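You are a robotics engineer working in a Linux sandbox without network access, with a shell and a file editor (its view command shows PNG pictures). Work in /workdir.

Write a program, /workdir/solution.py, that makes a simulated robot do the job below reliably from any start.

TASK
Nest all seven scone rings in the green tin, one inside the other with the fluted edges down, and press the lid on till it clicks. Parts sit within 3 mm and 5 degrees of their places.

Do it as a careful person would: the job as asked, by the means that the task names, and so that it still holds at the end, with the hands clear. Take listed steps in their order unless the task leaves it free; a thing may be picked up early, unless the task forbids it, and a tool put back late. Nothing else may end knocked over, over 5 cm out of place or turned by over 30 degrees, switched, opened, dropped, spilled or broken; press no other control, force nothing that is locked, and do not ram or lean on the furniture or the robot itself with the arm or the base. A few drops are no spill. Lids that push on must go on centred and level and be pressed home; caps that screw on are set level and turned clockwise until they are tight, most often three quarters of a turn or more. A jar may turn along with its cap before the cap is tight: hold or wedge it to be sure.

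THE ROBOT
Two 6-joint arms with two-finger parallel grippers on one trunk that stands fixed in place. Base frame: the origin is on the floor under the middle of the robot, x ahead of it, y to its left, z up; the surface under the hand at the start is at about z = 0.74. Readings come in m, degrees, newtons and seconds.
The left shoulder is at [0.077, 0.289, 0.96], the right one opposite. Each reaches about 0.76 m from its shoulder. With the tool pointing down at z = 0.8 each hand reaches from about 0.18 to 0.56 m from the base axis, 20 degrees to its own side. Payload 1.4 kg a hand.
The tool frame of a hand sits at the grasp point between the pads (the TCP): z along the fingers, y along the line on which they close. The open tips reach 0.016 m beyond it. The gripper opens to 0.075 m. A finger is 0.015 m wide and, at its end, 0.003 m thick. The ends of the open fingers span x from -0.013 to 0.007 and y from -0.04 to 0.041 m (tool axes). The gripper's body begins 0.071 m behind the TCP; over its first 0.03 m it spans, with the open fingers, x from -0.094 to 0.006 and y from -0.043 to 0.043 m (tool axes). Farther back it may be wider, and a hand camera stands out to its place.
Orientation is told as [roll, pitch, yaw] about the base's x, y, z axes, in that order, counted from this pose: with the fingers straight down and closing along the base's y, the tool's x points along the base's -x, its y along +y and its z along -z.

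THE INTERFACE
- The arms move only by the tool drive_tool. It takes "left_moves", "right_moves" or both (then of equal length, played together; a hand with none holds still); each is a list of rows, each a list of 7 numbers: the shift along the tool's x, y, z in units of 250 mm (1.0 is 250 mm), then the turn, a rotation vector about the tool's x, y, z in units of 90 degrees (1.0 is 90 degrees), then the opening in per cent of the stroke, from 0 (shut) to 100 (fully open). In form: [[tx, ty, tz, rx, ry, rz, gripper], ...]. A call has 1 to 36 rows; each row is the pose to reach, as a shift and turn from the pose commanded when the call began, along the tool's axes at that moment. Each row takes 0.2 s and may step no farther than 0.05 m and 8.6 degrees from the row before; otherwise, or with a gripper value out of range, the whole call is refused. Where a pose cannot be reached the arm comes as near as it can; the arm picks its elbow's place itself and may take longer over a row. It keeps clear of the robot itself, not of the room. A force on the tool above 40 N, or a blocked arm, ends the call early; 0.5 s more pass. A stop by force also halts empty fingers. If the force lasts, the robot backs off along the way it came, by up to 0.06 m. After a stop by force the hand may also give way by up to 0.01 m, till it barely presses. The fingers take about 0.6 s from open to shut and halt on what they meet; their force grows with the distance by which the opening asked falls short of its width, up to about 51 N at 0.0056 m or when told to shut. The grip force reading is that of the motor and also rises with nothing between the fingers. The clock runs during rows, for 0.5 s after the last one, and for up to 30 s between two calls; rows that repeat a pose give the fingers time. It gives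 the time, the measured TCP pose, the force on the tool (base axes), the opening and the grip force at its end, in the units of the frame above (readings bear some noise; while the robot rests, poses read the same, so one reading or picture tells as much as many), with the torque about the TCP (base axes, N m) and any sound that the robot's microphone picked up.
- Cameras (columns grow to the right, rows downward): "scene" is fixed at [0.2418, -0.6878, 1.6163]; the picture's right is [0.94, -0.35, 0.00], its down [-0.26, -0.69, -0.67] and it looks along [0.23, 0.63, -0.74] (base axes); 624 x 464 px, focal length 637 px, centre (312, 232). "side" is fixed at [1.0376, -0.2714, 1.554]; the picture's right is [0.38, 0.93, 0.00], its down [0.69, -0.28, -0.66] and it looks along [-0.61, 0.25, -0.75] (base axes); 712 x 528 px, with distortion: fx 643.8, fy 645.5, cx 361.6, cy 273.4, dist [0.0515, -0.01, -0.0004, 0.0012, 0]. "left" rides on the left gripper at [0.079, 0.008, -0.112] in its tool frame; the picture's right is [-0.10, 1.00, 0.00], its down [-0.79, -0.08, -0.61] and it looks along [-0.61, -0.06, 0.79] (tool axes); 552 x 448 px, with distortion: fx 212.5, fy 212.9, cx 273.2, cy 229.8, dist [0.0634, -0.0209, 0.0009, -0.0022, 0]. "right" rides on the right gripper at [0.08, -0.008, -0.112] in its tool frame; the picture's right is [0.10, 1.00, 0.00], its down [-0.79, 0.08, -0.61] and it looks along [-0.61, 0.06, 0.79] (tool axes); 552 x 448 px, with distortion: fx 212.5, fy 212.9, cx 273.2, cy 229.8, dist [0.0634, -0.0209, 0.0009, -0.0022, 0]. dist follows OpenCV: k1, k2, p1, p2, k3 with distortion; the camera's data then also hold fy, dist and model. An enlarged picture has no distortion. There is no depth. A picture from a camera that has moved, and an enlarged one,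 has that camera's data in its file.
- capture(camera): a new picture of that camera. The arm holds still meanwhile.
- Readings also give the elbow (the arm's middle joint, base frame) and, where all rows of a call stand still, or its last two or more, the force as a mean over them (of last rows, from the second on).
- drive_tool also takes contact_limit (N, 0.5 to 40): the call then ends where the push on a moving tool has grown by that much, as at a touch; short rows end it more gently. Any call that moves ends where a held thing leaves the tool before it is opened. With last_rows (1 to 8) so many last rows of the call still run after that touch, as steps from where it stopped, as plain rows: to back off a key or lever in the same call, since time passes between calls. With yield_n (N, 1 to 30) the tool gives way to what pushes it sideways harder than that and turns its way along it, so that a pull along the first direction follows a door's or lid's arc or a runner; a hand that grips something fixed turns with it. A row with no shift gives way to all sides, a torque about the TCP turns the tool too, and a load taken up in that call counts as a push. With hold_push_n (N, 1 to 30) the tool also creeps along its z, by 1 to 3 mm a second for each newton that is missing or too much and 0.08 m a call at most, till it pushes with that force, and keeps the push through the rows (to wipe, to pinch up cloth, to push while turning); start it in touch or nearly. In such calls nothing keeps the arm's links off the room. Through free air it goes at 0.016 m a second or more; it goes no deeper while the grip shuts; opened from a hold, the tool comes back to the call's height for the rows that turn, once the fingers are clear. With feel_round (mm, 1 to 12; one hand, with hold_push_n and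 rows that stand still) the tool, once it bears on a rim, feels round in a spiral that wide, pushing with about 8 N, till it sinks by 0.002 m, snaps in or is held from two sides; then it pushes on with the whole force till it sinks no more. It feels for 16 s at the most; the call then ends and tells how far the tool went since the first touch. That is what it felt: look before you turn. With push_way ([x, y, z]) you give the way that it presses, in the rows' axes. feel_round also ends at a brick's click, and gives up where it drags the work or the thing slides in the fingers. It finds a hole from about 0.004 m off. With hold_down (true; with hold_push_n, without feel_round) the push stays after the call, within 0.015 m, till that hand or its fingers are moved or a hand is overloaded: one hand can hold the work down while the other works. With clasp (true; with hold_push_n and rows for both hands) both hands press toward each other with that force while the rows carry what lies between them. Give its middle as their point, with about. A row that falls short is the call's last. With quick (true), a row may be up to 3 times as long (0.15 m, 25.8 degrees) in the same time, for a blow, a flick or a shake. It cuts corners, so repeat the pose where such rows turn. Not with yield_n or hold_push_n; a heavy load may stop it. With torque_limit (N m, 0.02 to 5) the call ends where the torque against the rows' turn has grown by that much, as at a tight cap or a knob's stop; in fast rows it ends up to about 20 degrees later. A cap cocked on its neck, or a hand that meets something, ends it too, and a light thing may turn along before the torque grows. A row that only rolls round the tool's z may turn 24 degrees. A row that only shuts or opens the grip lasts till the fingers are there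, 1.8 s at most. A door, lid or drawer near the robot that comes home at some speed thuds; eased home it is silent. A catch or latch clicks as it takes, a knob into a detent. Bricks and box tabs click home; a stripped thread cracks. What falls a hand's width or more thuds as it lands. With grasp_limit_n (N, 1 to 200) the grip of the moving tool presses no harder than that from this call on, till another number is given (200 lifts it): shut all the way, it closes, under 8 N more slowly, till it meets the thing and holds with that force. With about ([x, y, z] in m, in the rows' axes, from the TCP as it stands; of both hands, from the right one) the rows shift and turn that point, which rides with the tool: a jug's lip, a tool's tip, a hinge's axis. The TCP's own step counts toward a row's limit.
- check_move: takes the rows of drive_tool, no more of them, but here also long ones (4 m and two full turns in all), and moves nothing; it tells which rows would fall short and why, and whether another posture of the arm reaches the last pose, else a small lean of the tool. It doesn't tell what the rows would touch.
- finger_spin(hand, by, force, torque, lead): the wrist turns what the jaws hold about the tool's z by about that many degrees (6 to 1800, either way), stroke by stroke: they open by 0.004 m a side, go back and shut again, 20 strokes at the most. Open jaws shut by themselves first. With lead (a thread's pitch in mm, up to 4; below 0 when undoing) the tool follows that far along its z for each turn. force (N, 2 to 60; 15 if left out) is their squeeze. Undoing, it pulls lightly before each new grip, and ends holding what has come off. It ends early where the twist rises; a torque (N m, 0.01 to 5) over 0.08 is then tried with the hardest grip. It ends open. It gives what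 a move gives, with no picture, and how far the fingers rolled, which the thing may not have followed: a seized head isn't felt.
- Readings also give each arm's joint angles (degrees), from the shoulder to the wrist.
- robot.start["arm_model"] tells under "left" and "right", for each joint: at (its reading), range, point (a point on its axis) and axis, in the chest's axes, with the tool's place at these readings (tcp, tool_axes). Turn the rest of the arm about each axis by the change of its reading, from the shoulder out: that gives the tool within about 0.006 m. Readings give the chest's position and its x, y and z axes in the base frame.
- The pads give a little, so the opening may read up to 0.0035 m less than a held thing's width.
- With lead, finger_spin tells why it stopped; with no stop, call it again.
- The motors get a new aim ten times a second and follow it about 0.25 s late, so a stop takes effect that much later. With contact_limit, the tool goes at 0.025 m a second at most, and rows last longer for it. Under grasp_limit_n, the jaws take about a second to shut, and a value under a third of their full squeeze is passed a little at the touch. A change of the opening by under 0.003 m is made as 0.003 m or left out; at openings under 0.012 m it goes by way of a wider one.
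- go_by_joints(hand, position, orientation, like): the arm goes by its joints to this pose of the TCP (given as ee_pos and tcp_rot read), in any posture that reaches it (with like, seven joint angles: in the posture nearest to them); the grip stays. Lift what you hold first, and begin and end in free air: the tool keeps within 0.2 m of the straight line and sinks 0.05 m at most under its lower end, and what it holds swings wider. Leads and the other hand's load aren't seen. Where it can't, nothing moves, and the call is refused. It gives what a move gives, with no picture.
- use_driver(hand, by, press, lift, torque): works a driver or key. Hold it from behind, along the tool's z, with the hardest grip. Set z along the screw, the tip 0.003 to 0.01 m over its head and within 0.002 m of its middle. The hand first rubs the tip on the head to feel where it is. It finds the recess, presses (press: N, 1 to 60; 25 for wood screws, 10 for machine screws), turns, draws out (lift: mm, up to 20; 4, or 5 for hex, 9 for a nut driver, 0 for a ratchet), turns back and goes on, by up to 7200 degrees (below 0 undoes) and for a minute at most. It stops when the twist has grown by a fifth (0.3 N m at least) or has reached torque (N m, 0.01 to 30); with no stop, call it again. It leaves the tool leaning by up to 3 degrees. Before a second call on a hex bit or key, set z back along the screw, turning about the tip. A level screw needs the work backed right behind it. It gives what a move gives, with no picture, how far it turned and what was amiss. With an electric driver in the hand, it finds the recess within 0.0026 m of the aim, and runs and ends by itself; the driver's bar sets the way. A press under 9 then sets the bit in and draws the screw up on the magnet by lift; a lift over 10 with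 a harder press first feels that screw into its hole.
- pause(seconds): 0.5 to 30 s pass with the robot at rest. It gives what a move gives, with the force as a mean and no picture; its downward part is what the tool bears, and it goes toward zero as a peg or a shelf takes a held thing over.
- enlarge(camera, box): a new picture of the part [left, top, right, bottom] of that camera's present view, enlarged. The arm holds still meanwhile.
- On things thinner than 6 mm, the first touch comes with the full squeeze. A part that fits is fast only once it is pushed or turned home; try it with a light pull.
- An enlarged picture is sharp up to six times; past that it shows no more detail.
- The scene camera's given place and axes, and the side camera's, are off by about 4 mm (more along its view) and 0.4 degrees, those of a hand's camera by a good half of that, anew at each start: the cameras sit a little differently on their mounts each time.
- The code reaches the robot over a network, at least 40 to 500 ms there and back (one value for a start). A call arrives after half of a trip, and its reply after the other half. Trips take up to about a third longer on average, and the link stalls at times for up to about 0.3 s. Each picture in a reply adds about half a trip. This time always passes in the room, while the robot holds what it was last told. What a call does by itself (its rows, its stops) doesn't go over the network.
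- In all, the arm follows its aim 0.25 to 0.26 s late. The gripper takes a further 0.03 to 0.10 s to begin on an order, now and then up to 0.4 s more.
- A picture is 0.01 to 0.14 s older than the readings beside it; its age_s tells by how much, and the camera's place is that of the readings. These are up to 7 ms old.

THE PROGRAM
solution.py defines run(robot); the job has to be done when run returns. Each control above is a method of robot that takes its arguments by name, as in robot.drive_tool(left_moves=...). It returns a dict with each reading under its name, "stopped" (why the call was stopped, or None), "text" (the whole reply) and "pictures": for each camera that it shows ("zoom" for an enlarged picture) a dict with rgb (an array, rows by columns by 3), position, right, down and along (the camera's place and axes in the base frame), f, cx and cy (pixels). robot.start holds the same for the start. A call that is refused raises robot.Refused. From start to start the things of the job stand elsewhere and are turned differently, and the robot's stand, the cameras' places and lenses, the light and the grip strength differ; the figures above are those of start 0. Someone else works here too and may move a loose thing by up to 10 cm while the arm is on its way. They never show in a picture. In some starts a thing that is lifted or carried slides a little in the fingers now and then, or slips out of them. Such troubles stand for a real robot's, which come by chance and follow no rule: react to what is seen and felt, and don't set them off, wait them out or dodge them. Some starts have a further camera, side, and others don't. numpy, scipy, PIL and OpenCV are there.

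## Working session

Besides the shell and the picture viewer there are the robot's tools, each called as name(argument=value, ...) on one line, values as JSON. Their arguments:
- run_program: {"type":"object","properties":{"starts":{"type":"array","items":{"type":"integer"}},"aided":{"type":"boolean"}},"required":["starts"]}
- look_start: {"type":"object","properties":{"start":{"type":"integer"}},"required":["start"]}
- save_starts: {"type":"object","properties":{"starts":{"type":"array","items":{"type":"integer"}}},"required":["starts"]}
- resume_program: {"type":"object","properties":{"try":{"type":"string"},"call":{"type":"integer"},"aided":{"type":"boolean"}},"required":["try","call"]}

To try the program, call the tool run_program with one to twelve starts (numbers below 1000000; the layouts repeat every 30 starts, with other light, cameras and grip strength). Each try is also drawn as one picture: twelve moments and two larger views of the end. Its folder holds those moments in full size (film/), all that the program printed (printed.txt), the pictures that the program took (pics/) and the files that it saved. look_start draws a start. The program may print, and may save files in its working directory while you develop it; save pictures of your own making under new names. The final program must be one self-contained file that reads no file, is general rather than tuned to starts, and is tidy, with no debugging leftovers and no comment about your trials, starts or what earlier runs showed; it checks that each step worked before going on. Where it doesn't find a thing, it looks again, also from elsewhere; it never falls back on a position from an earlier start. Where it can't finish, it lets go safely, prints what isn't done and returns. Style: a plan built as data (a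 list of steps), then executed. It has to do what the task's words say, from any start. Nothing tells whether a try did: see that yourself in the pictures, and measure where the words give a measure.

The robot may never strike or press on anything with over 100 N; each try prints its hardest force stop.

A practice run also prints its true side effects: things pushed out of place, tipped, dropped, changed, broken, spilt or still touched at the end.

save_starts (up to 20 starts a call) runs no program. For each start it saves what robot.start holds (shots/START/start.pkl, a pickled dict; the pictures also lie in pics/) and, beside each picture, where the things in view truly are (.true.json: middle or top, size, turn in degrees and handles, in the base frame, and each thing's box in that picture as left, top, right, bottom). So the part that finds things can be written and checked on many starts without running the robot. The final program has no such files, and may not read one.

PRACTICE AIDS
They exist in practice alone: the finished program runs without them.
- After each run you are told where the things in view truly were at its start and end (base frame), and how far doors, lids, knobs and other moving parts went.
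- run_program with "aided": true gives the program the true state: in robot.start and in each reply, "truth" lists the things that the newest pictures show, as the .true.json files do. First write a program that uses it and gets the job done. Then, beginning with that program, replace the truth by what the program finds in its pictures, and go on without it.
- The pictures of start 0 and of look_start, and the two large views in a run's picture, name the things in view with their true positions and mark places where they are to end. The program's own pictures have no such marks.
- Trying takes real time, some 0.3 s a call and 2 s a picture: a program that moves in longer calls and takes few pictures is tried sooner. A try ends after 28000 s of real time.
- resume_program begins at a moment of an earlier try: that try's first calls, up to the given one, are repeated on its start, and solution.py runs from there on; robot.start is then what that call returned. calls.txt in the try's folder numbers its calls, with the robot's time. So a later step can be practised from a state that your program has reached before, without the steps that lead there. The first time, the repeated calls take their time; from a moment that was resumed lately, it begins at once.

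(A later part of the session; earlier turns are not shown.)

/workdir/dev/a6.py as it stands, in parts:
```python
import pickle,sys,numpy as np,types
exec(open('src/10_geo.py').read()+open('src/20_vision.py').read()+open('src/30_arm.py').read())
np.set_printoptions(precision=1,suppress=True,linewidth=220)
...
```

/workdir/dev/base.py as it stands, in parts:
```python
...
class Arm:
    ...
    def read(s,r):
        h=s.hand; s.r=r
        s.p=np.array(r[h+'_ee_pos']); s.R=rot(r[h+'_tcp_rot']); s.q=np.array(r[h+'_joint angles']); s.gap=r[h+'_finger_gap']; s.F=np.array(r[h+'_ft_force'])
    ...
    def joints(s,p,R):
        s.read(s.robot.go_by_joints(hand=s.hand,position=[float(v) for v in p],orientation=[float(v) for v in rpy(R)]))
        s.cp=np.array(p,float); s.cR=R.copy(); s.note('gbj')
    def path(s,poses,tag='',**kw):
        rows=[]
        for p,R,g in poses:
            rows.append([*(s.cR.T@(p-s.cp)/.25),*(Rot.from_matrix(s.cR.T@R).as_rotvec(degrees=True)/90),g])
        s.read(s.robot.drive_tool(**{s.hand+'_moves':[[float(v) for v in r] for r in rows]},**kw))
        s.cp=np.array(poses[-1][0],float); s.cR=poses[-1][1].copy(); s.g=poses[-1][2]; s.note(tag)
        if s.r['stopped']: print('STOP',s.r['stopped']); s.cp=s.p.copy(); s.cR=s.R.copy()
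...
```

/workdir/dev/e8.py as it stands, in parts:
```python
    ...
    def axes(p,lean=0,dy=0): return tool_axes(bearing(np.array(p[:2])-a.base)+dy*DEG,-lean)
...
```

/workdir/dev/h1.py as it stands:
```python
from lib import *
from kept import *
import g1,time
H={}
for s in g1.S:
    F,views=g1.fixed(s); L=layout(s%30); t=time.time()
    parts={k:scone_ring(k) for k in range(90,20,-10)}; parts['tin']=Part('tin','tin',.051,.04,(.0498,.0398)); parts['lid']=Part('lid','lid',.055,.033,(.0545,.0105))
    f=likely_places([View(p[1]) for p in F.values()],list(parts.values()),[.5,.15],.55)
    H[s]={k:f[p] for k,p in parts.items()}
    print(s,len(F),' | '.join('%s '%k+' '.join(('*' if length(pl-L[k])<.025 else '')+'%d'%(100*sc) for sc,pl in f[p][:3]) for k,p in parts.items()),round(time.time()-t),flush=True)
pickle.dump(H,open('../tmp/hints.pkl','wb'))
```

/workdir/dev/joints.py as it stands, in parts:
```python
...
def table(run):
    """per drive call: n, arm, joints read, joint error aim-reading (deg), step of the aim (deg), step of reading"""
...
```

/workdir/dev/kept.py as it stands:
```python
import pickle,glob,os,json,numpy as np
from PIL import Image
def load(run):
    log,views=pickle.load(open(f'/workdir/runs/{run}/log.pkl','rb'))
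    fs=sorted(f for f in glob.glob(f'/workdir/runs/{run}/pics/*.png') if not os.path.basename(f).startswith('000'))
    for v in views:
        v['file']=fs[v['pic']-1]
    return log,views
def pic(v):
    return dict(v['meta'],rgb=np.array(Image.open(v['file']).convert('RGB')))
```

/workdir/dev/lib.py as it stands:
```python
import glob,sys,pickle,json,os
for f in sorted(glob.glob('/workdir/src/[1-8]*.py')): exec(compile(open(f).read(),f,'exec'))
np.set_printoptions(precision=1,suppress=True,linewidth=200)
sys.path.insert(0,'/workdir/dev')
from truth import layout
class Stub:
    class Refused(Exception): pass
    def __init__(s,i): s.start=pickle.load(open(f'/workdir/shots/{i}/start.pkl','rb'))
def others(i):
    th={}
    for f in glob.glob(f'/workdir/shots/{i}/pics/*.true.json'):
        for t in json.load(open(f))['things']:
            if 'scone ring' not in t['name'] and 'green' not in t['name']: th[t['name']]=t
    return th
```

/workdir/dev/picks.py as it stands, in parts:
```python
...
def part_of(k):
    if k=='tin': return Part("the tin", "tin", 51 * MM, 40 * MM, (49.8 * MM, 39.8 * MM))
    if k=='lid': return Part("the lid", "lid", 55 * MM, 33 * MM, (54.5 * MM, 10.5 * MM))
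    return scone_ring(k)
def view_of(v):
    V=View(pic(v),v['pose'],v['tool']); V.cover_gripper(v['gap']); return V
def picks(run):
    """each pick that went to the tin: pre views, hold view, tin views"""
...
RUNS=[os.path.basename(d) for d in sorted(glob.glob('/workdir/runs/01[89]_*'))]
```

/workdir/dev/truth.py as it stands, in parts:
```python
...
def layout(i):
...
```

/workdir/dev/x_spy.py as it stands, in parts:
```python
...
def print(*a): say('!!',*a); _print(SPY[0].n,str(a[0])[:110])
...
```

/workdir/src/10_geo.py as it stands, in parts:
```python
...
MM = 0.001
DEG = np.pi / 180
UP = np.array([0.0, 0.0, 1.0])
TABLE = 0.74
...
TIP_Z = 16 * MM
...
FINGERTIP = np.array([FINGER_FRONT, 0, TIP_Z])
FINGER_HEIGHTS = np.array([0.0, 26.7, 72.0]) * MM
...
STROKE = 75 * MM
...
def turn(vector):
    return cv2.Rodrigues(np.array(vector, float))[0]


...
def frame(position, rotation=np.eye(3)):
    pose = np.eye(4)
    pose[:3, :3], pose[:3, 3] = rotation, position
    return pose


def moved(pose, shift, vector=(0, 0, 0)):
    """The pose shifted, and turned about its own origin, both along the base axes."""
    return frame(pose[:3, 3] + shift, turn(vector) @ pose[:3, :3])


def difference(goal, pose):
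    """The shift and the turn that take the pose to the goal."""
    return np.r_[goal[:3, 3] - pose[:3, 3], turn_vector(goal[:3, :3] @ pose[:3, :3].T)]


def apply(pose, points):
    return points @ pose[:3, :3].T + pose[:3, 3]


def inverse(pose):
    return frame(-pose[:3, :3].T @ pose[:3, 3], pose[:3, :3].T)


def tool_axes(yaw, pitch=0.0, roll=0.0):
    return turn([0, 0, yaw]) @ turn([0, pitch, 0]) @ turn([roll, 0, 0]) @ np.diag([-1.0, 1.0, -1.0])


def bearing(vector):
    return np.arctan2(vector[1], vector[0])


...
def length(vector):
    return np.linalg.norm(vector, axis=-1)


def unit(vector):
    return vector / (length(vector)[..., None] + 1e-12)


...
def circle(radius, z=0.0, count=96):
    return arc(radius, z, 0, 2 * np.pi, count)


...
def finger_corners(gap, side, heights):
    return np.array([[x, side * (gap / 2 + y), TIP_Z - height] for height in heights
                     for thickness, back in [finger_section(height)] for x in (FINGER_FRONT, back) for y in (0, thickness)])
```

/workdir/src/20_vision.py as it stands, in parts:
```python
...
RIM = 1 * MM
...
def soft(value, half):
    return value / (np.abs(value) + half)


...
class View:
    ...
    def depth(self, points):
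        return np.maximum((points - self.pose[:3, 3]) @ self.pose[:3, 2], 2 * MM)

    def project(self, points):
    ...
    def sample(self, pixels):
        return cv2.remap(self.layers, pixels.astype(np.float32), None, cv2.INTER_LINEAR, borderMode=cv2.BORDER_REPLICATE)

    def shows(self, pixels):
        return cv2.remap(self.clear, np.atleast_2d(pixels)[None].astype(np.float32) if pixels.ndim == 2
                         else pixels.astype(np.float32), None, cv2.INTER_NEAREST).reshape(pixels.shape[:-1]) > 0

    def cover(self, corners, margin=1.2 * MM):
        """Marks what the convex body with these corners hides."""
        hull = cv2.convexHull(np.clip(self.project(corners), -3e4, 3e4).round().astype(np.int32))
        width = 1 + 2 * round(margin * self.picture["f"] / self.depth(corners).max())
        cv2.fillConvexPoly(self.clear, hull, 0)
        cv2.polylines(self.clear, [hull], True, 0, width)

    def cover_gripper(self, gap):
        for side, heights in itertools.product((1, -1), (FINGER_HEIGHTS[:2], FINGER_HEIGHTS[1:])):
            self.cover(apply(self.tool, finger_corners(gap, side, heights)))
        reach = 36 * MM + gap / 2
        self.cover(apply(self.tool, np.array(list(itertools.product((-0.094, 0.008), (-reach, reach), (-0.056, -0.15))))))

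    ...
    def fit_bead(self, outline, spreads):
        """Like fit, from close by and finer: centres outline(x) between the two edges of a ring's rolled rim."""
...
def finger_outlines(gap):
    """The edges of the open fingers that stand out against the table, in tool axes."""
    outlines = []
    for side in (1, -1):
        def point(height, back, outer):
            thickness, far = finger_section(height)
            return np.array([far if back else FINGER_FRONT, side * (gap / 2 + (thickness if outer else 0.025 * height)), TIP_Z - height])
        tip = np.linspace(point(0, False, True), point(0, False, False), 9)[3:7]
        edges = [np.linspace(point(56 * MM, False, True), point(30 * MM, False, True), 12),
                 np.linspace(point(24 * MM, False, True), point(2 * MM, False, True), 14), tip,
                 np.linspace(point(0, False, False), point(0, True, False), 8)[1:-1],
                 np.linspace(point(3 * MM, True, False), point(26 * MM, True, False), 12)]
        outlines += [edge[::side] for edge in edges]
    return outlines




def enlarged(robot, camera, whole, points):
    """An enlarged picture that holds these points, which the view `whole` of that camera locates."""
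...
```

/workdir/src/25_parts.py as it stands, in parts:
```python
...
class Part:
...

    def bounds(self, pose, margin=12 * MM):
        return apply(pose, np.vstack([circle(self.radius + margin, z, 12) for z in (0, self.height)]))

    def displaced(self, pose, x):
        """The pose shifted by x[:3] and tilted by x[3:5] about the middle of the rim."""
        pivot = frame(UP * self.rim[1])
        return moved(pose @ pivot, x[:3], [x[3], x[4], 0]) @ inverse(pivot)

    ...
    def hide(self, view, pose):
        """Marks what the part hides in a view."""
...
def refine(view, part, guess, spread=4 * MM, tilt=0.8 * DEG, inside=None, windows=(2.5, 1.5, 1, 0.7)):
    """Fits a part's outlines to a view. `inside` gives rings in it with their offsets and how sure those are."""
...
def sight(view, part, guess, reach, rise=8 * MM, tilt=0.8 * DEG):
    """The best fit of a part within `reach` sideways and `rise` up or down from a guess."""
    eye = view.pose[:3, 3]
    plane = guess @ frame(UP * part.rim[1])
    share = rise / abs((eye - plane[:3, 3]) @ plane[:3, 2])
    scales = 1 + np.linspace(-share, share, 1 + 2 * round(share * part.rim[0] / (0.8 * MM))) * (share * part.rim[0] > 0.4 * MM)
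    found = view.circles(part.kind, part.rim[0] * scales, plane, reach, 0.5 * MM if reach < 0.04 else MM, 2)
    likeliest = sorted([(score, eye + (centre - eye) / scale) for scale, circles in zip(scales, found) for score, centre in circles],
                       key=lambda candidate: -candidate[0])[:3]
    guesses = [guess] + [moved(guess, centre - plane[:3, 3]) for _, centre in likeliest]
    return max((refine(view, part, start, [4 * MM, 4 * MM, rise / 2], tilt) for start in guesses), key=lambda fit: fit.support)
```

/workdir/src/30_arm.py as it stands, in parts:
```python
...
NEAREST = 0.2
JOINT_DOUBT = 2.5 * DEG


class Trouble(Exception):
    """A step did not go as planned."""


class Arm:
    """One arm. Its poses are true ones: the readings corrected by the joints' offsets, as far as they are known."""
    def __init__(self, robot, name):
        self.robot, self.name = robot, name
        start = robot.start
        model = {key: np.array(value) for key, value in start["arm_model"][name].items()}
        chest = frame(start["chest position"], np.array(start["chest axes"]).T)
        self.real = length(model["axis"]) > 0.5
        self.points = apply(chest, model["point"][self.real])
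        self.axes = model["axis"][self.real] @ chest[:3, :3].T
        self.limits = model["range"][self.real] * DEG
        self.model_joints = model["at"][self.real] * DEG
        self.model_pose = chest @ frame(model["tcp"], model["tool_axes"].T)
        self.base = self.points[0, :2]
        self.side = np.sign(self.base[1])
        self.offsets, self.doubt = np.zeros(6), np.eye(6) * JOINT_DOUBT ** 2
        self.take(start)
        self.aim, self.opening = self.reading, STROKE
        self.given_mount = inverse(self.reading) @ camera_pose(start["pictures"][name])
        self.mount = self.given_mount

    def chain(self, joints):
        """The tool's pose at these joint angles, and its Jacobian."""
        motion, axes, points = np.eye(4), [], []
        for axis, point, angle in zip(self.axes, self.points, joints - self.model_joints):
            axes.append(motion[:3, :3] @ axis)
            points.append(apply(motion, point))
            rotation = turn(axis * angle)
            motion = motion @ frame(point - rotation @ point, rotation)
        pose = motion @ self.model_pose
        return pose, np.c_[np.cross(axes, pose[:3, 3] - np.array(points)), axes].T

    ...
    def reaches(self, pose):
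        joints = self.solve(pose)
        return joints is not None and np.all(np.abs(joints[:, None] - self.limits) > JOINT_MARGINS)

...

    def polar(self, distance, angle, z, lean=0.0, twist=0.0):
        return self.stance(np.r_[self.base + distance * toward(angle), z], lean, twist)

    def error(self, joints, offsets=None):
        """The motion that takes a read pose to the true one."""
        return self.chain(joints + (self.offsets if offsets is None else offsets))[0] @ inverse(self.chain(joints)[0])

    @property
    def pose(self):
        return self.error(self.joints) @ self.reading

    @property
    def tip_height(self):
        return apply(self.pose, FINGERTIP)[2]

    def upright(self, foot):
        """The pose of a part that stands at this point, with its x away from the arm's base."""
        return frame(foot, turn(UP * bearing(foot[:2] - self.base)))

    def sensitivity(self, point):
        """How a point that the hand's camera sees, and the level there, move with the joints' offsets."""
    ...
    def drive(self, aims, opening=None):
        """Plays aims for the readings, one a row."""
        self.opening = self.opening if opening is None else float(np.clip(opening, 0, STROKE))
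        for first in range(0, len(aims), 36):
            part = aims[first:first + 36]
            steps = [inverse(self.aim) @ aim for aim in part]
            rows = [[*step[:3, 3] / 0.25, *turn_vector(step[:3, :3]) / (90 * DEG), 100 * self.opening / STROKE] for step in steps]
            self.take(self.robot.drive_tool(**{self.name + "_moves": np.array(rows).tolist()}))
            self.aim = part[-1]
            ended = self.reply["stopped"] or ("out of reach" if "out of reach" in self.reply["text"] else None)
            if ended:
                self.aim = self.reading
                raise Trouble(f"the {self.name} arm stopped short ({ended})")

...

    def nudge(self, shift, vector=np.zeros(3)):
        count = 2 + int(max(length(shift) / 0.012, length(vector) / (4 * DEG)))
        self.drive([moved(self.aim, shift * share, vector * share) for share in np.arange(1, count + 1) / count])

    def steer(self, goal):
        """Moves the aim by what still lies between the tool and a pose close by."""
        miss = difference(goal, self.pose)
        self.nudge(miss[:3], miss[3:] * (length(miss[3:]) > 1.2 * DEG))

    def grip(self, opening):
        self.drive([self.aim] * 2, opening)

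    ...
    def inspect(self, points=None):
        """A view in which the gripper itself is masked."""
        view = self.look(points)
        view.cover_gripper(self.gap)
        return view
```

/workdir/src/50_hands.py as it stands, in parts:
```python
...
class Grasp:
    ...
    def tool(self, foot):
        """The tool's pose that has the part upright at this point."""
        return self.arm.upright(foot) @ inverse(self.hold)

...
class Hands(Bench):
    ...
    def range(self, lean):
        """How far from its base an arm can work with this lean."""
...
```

View /workdir/tmp/a.png

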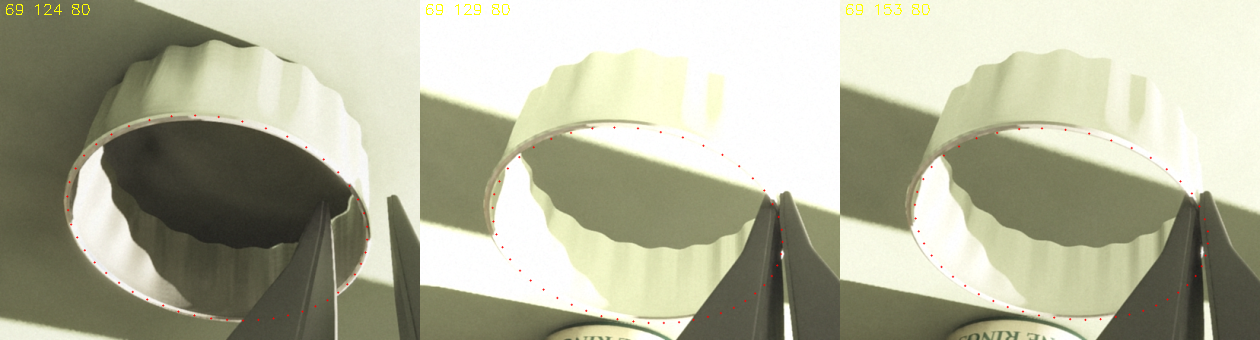

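```bash
cd /workdir && cat tmp/h1.py; cat > tmp/k.py <<'E'
import sys; sys.path.insert(0,'dev')
exec(open('dev/joints.py').read().split("if __name__")[0])
import re
E=[];T=[]
for run in sorted(os.listdir('runs')):
    if not run.startswith(('018','019')): continue
    log,_=pickle.load(open(f'runs/{run}/log.pkl','rb'))
    snap=[n for n,k,kw,r in log if 'snap' in str(r.get('heard'))]
    tr=open(f'runs/{run}/trace.txt').read()
    m=re.search(r'(\d+) picked lid',tr)
    if not m: continue
    tb=[t for t in table(run) if t['n']>int(m[1]) and t['force'][2]>5]
    if not tb: continue
    print(run,snap,[round(t['force'][2]) for t in tb][-12:],tb[-1]['e'],tb[-1]['tau'].round(2),tb[-1]['force'])
    E+=[t['e'] for t in tb];T+=[t['tau'] for t in tb]
E=np.array(E)*DEG;T=np.array(T)
for j in range(6):
    c=np.polyfit(T[:,j],E[:,j],1); print(j,'K %.1f'%(-1/c[0]),'off %.2f'%(c[1]/DEG),'corr %.2f'%np.corrcoef(T[:,j],E[:,j])[0,1])
E
python tmp/k.py
```

```text
import sys; sys.path.insert(0,'/workdir/dev')
from picks import *
from multiprocessing import Pool
tin=part_of('tin')
def one(run):
    res=[]
    for p in picks(run):
        ring=part_of(p['k']); h=p['hold']; hold=inverse(h['tool'])@h['found']
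        V=view_of(h); hold=inverse(V.tool)@sharpen(V,ring,h['found'],2*DEG)
        tp=p['first']['found']; rows=[]
        for w in p['tins'][:4]:
            V=view_of(w)
            own=sharpen(V,ring,V.tool@hold,2*DEG)
            ring.hide(V,V.tool@hold)
            s=refine(V,tin,frame(tp[:3,3]),3*MM,windows=(4,2.5,1.5,1)); s=refine(V,tin,s.pose,2*MM,windows=(2,1.5,1,.7)); tp=s.pose
            true=np.array(w['truth'][p['k']]['centre'])-w['truth']['tin']['centre']
            rows.append(dict(tin=tp,true=true,own=own,tool=V.tool,tilt=w['truth'][p['k']].get('tilt'),call=w['call']))
        V=view_of(p['pre'][-1]); pre=inverse(V.tool)@sharpen(V,ring,p['pre'][-1]['found'],.8*DEG)
        res.append(dict(run=run,k=p['k'],arm=p['arm'],lean=p['lean'],hold=hold,pre=pre,rows=rows,call=h['call']))
    return res
if __name__=='__main__':
    R=sum(Pool(2).map(one,RUNS),[]); pickle.dump(R,open('/workdir/tmp/h1.pkl','wb')); print(len(R))
018_start58 [345] [10, 14, 18, 20] [-0.   2.8  1.7 -4.4 -0.1 -0.2] [ 0.  -4.2 -2.6  0.3  0.1 -0. ] [-3.8 -1.9 20.5]
019_start60 [575] [9, 10, 10, 11, 13, 12, 14, 14, 15, 15, 16, 17] [-0.1  4.2  4.1 -3.1  0.2  0. ] [ 0.3 -8.3 -4.4 -0.5 -0.3  0.1] [-1.9 -0.4 16.9]
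019_start62 [381] [6, 6, 9, 10, 13, 13, 14, 16] [-0.3  3.   2.4 -3.8  0.2 -0.1] [-0.  -5.8 -3.  -0.  -0.2  0.1] [-2.   1.1 15.9]
019_start63 [396] [6, 8, 9, 8, 9, 10, 11, 12, 14, 14, 13, 13] [-0.3  3.4  4.5 -3.9 -0.2  0.1] [-0.  -6.3 -3.   0.   0.1 -0.1] [-1.7  1.8 12.8]
019_start65 [506] [9, 10, 11, 13, 12, 12, 16, 14, 14, 17, 16, 18] [-0.6  4.9  3.3 -3.6 -0.3  0. ] [-0.3 -8.3 -4.4 -0.3  0.1 -0. ] [-1.   1.6 17.5]
019_start66 [393] [8, 9, 14, 16] [-0.3  2.2  1.2 -3.1 -0.2 -0.2] [-0.1 -2.8 -0.8  0.9  0.2 -0.1] [-4.4  3.8 15.5]
019_start67 [] [11, 8, 10, 10, 10, 10, 13, 12, 12, 14, 14, 11] [-0.5  2.9  5.5  3.7 -0.1 -0. ] [-0.2 -7.5 -6.3 -2.9 -0.  -0. ] [ 6.4 -4.7 11.2]
019_start70 [416] [7, 6, 8, 8, 9, 10, 10, 10, 11, 13, 12, 12] [-0.1  3.6  3.4  0.9  0.   0.3] [-0.3 -6.2 -3.5 -0.8 -0.1  0.1] [-0.1  1.  11.7]
019_start71 [429] [6, 8, 9, 10, 9, 12, 11, 14, 16, 17, 17] [ 0.1  3.9  2.7 -3.6  0.2 -0.2] [ 0.2 -6.1 -1.4  1.5 -0.3  0.2] [-4.8  7.5 17. ]
0 K 774.5 off -0.22 corr -0.13
1 K 125.0 off 0.18 corr -0.83
2 K 122.8 off 1.07 corr -0.55
3 K 69.9 off -2.57 corr -0.41
4 K 102.4 off -0.04 corr -0.32
5 K 290.2 off 0.05 corr -0.05
```

```bash
cd /workdir && cat > tmp/t1.py <<'E'
import sys; sys.path.insert(0,'/workdir/dev')
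from picks import *
from multiprocessing import Pool
tin=part_of('tin')
def shp(view,part,pose,tilt,grow):
    rim=circle(part.rim[0]*grow+.1*MM,part.rim[1],160)
    return part.displaced(pose,view.fit_bead(lambda x: apply(part.displaced(pose,x),rim),[4*MM]*3+[tilt]*2))
def bead(view,part,pose):
    pts=apply(pose,circle(part.rim[0]+.1*MM,part.rim[1],96)); pixels=view.project(pts)
    along=unit(np.gradient(pixels,axis=0)); outward=np.c_[-along[:,1],along[:,0]]
    scale=view.picture['f']/view.depth(pts); offsets=np.arange(-30,31)*RIM/10
    rays=pixels[:,None]+outward[:,None]*np.outer(scale,offsets)[...,None]
    prof=sum(view.sample(rays+k*along[:,None]) for k in range(-2,3))/5
    blur=1.2/np.median(scale)/(RIM/10)
    sl=ndimage.gaussian_filter1d(prof,blur,axis=1,order=1,mode='nearest')*blur*2.5
    e=soft(length(sl*[1,1.4,1.4]),.05)
    return ((e[:,18:23].max(1)+e[:,38:43].max(1))/2)[view.shows(pixels)].mean()
def one(run):
    res=[]
    for p in picks(run):
        ring=part_of(p['k']); h=p['hold']
        V=view_of(p['pre'][-1]); pre=inverse(V.tool)@shp(V,ring,p['pre'][-1]['found'],.8*DEG,1)
        guess=inverse(h['tool'])@h['guess']
        tp=p['first']['found']; rows=[]; hold=inverse(h['tool'])@h['found']
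        for i,w in enumerate([h]+p['tins'][:5]):
            V=view_of(w); row=dict(tool=V.tool,call=w['call'],tilt=w['truth'][p['k']].get('tilt'))
            for name,start,tl in (('g2',guess,2),('g.5',guess,.5),('h2',hold,2)):
                s=refine(V,ring,V.tool@start,2*MM,tl*DEG); q=shp(V,ring,s.pose,tl*DEG*(.3 if tl<1 else 1),1)
                row[name]=(inverse(V.tool)@q,s.support,bead(V,ring,q))
            q=shp(V,ring,V.tool@guess,2*DEG,1); row['direct']=(inverse(V.tool)@q,0,bead(V,ring,q))
            if i:
                ring.hide(V,V.tool@hold)
                s=refine(V,tin,frame(tp[:3,3]),3*MM,windows=(4,2.5,1.5,1)); s=refine(V,tin,s.pose,2*MM,windows=(2,1.5,1,.7)); tp=s.pose
                row.update(tin=tp,true=np.array(w['truth'][p['k']]['centre'])-w['truth']['tin']['centre'])
            rows.append(row)
        res.append(dict(run=run,k=p['k'],arm=p['arm'],lean=p['lean'],pre=pre,guess=guess,rows=rows,call=h['call']))
    return res
if __name__=='__main__':
    R=sum(Pool(2).map(one,RUNS),[]); pickle.dump(R,open('/workdir/tmp/t1.pkl','wb')); print(len(R))
E
time python tmp/t1.py
cat > tmp/t2.py <<'E'
import sys; sys.path.insert(0,'/workdir/dev')
from picks import *
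R=pickle.load(open('/workdir/tmp/t1.pkl','rb'))
def mean(poses,ring,w=None,f=np.average):
    piv=frame(UP*ring.rim[1]); b=poses[0]@piv
    d=np.array([difference(p@piv,b) for p in poses]); m=np.median(d,axis=0) if f is np.median else np.average(d,axis=0,weights=w)
    return moved(b,m[:3],m[3:])@inverse(piv)
def err(r,hold):
    es=[];ts=[]
    for row in r['rows'][1:4]:
        h=row['tool']@hold; Z=turn(UP*bearing(h[:2,3]-[.06,.3 if r['arm']=='left' else -.3]))
        es.append((apply(h,UP*.016)-apply(row['tin'],UP*.02)-row['true'])@Z*1000)
        ts.append((length(np.cross(h[:3,2],UP))/DEG,row['tilt']))
    return np.r_[np.mean(es,0),np.mean(ts,0)]
def report(name,f):
    for nm,sel in (('small',lambda r:r['k']<=60),('big',lambda r:r['k']>60)):
        e=np.array([err(r,f(r,part_of(r['k']))) for r in R if sel(r) and len(r['rows'])>3])
        print('%-14s %-5s n=%d'%(name,nm,len(e)),'mean',e[:,:3].mean(0).round(2).tolist(),'sd',e[:,:3].std(0).round(2).tolist(),'max %.1f'%length(e[:,:2]).max(),'tiltmiss rms %.2f'%np.sqrt(np.mean((e[:,3]-e[:,4])**2)))
if __name__=='__main__':
    report('guess',lambda r,g:r['guess'])
    report('first h2',lambda r,g:r['rows'][0]['h2'][0])
    for v in ('h2','g2','g.5','direct'):
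        report('mean '+v,lambda r,g:mean([row[v][0] for row in r['rows'][:4]],g))
        report('median '+v,lambda r,g:mean([row[v][0] for row in r['rows'][:4]],g,f=np.median))
    report('best',lambda r,g:mean([max((row[v] for v in('h2','g2','direct')),key=lambda t:t[2])[0] for row in r['rows'][:4]],g,f=np.median))
    report('med+guess',lambda r,g:mean([r['guess']]+[row['h2'][0] for row in r['rows'][:4]],g,f=np.median))
    print(np.percentile([row['h2'][1] for r in R for row in r['rows']],[0,2,10,50,90]).round(2).tolist(),np.percentile([row['h2'][2] for r in R for row in r['rows']],[0,2,10,50,90]).round(2).tolist())
E
python tmp/t2.py
```

```text
72
guess          small n=37 mean [0.19, -0.0, -0.77] sd [0.88, 0.51, 0.8] max 3.9 tiltmiss rms 0.67
guess          big   n=35 mean [0.09, 0.04, -1.49] sd [1.15, 0.51, 1.12] max 3.3 tiltmiss rms 0.99
first h2       small n=37 mean [-0.27, 0.09, 0.02] sd [0.68, 0.49, 0.46] max 1.7 tiltmiss rms 0.78
first h2       big   n=35 mean [-0.84, -0.04, 0.4] sd [0.84, 0.76, 0.5] max 3.0 tiltmiss rms 0.91
mean h2        small n=37 mean [-0.24, 0.16, 0.02] sd [0.87, 0.49, 0.56] max 2.1 tiltmiss rms 0.57
mean h2        big   n=35 mean [-0.63, 0.04, 0.33] sd [0.89, 0.58, 0.43] max 2.6 tiltmiss rms 0.59
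median h2      small n=37 mean [-0.21, 0.16, 0.01] sd [0.93, 0.49, 0.56] max 2.2 tiltmiss rms 0.57
median h2      big   n=35 mean [-0.58, 0.05, 0.3] sd [0.96, 0.58, 0.46] max 2.6 tiltmiss rms 0.54
mean g2        small n=37 mean [-0.01, 0.16, -0.11] sd [0.88, 0.49, 0.45] max 3.3 tiltmiss rms 0.58
mean g2        big   n=35 mean [-0.46, -0.0, 0.18] sd [0.85, 0.5, 0.48] max 2.4 tiltmiss rms 0.61
median g2      small n=37 mean [0.03, 0.17, -0.11] sd [0.94, 0.49, 0.44] max 3.4 tiltmiss rms 0.58
median g2      big   n=35 mean [-0.4, 0.03, 0.15] sd [0.9, 0.49, 0.48] max 2.8 tiltmiss rms 0.57
mean g.5       small n=37 mean [0.19, 0.18, -0.29] sd [0.72, 0.5, 0.52] max 1.8 tiltmiss rms 0.67
mean g.5       big   n=35 mean [-0.78, 0.15, 0.64] sd [1.15, 0.93, 0.82] max 3.7 tiltmiss rms 0.84
median g.5     small n=37 mean [0.15, 0.18, -0.27] sd [0.73, 0.49, 0.53] max 2.0 tiltmiss rms 0.67
median g.5     big   n=35 mean [-0.74, 0.17, 0.61] sd [1.17, 0.93, 0.8] max 4.1 tiltmiss rms 0.83
mean direct    small n=37 mean [-0.01, 0.14, -0.1] sd [0.9, 0.49, 0.46] max 3.0 tiltmiss rms 0.56
mean direct    big   n=35 mean [-0.42, -0.01, 0.01] sd [1.03, 0.61, 0.89] max 2.5 tiltmiss rms 0.69
median direct  small n=37 mean [0.05, 0.15, -0.12] sd [1.0, 0.49, 0.48] max 3.3 tiltmiss rms 0.56
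median direct  big   n=35 mean [-0.34, 0.01, -0.04] sd [1.16, 0.7, 0.98] max 3.0 tiltmiss rms 0.73
best           small n=37 mean [0.01, 0.16, -0.12] sd [0.95, 0.49, 0.5] max 3.2 tiltmiss rms 0.59
best           big   n=35 mean [-0.48, 0.03, 0.21] sd [0.95, 0.52, 0.49] max 2.8 tiltmiss rms 0.56
med+guess      small n=37 mean [-0.18, 0.14, -0.05] sd [0.82, 0.49, 0.52] max 1.9 tiltmiss rms 0.61
med+guess      big   n=35 mean [-0.55, 0.05, 0.22] sd [0.95, 0.57, 0.52] max 2.6 tiltmiss rms 0.56
[0.33, 0.38, 0.44, 0.55, 0.64] [0.7, 0.73, 0.76, 0.82, 0.85]
real	0m27.985s
user	0m52.596s
sys	0m0.391s
```

```bash
cd /workdir && cp -r src tmp/src_v1 && python - <<'E'
import re
def sub(f,a,b):
    s=open(f).read(); assert a in s,(f,a); open(f,'w').write(s.replace(a,b))
sub('src/20_vision.py','''    def cover_gripper(self, gap):
        for side, heights in itertools.product((1, -1), (FINGER_HEIGHTS[:2], FINGER_HEIGHTS[1:])):
            self.cover(apply(self.tool, finger_corners(gap, side, heights)))
        reach = 36 * MM + gap / 2
        self.cover(apply(self.tool, np.array''','''    def cover_gripper(self, tool, gap):
        for side, heights in itertools.product((1, -1), (FINGER_HEIGHTS[:2], FINGER_HEIGHTS[1:])):
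            self.cover(apply(tool, finger_corners(gap, side, heights)))
        reach = 36 * MM + gap / 2
        self.cover(apply(tool, np.array''')
sub('src/20_vision.py','return outlines\n\n\n\n\n','return outlines\n\n\n')
sub('src/30_arm.py','view.cover_gripper(self.gap)','view.cover_gripper(view.tool, self.gap)')
sub('dev/picks.py',"V.cover_gripper(v['gap'])","V.cover_gripper(v['tool'],v['gap'])")
sub('src/30_arm.py','JOINT_DOUBT = 2.5 * DEG\n','''JOINT_DOUBT = 2.5 * DEG

# For each joint: how far friction leaves it behind its aim, the least step that it follows, and its stiffness in N m.
SLACK = np.array([0.16, 0.5, 0.2, 0.26, 0.25, 0.16]) * DEG
LEAST_STEP = np.array([0.1, 0.6, 0, 0, 0, 0.5]) * DEG
STIFFNESS = np.array([80, 80, 80, 10, 10, 10])
MISS_WEIGHTS = np.array([1, 1, 0.5, 0.04, 0.04, 0.02])
''')
s=open('src/30_arm.py').read()
a=s.index('    def nudge('); b=s.index('    def grip(')
s=s[:a]+'''    def steer(self, goal, point=FINGERTIP, push=0.0):
        """Goes to a pose close by, placing a point of the tool best, and bears down there with `push` newtons."""
        joints = self.joints + self.offsets
        target = goal @ inverse(self.pose) @ self.chain(joints)[0] @ frame(point)
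        free = np.ones(6, bool)
        for _ in range(2):
            step = np.zeros(6)
            for _ in range(4):
                reached, jacobian = self.chain(joints + step, point)
                miss = difference(target, reached)
                step[free] += np.linalg.lstsq(jacobian[:, free] * MISS_WEIGHTS[:, None], miss * MISS_WEIGHTS, rcond=None)[0]
            free &= np.abs(step) >= LEAST_STEP
        way = difference(goal, self.pose)
        count = 2 + int(max(length(way[:3]) / (8 * MM), length(way[3:]) / (4 * DEG), abs(push - self.push) / 5))
        start = self.joints + SLACK * np.tanh(step / (0.1 * DEG))
        pushes, self.push = np.linspace(self.push, push, count + 1)[1:], push
        rows = start + np.outer(np.arange(1, count + 1) / count, step) - np.outer(pushes, jacobian[2] / STIFFNESS)
        aims = [self.chain(row)[0] @ inverse(self.chain(self.joints)[0]) @ self.reading for row in rows]
        self.drive(aims + aims[-1:])

    def lift(self, height):
        self.steer(moved(self.pose, UP * height))

'''+s[b:]
s=s.replace('''    def chain(self, joints):
        """The tool's pose at these joint angles, and its Jacobian."""''','''    def chain(self, joints, spot=np.zeros(3)):
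        """The tool's pose at these joint angles, and its Jacobian; both for a spot given in the tool's axes."""''')
s=s.replace('pose = motion @ self.model_pose\n','pose = motion @ self.model_pose @ frame(spot)\n')
s=s.replace('self.aim, self.opening = self.reading, STROKE','self.aim, self.opening, self.push = self.reading, STROKE, 0.0')
s=s.replace('''                self.aim = self.reading
                raise''','''                self.aim, self.push = self.reading, 0.0
                raise''')
s=s.replace('''    def upright(self, foot):
        """The pose of a part that stands at this point, with its x away from the arm's base."""
        return frame(foot, turn(UP * bearing(foot[:2] - self.base)))''','''    def upright(self, foot, twist=0.0):
        """The pose of a part that stands at this point, with its x away from the arm's base but for the twist."""
        return frame(foot, turn(UP * (bearing(foot[:2] - self.base) + twist)))''')
open('src/30_arm.py','w').write(s)
sub('src/25_parts.py','''    def bounds(self''','''    @property
    def hub(self):
        """The middle of the rim."""
        return UP * self.rim[1]

    def bounds(self''')
sub('src/25_parts.py','pivot = frame(UP * self.rim[1])','pivot = frame(self.hub)')
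sub('src/25_parts.py','frame(UP * part.rim[1])','frame(part.hub)')
E
cat > tmp/gaps.py <<'E'
import sys; sys.path.insert(0,'dev')
from lib import *
R=lambda k:.051 if k=='tin' else .055 if k=='lid' else k/2000
g=[]
for i in range(30):
    L=layout(i); P={k:np.array(v['centre'] if isinstance(v,dict) else v)[:2] for k,v in L.items()}
    g.append(round(1000*min(length(P[a]-P[b])-R(a)-R(b) for a,b in itertools.combinations(P,2))))
print(g)
st=Stub(0); a=Arm(st,'left')
for lean in (30,36,42,48,54,60):
    for tw in (90,-90):
        ok=[d for d in np.arange(.4,.8,.005) if all(a.reaches(frame(np.r_[a.base+[d,0],TABLE+z],tool_axes(0,-lean*DEG)@turn(UP*tw*DEG))@frame(-UP*TIP_Z)) for z in(.02,.08))]
        print(lean,tw,ok and (round(ok[0],3),round(ok[-1],3)),end='; ')
print()
for z in (.93,.96):
  for lean in (20,25,30,35,40):
    ok=[d for d in np.arange(.15,.7,.01) if a.reaches(a.polar(d,0,z,lean*DEG))]; print(z,lean,round(ok[0],2),round(ok[-1],2),end='; ')
E
python tmp/gaps.py
```

```text
[36, 42, 53, 33, 38, 33, 50, 20, 47, 23, 48, 38, 48, 50, 37, 30, 24, 34, 34, 44, 46, 59, 63, 44, 43, 51, 28, 46, 39, 44]
30 90 (np.float64(0.4), np.float64(0.65)); 30 -90 (np.float64(0.4), np.float64(0.65)); 36 90 (np.float64(0.4), np.float64(0.675)); 36 -90 (np.float64(0.4), np.float64(0.675)); 42 90 (np.float64(0.4), np.float64(0.695)); 42 -90 (np.float64(0.4), np.float64(0.695)); 48 90 (np.float64(0.4), np.float64(0.715)); 48 -90 (np.float64(0.4), np.float64(0.715)); 54 90 (np.float64(0.4), np.float64(0.73)); 54 -90 (np.float64(0.4), np.float64(0.73)); 60 90 (np.float64(0.4), np.float64(0.745)); 60 -90 (np.float64(0.4), np.float64(0.745)); 
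0.93 20 0.15 0.52; 0.93 25 0.15 0.54; 0.93 30 0.15 0.57; 0.93 35 0.15 0.59; 0.93 40 0.15 0.61; 0.96 20 0.15 0.51; 0.96 25 0.15 0.53; 0.96 30 0.15 0.55; 0.96 35 0.15 0.58; 0.96 40 0.15 0.6; 
```

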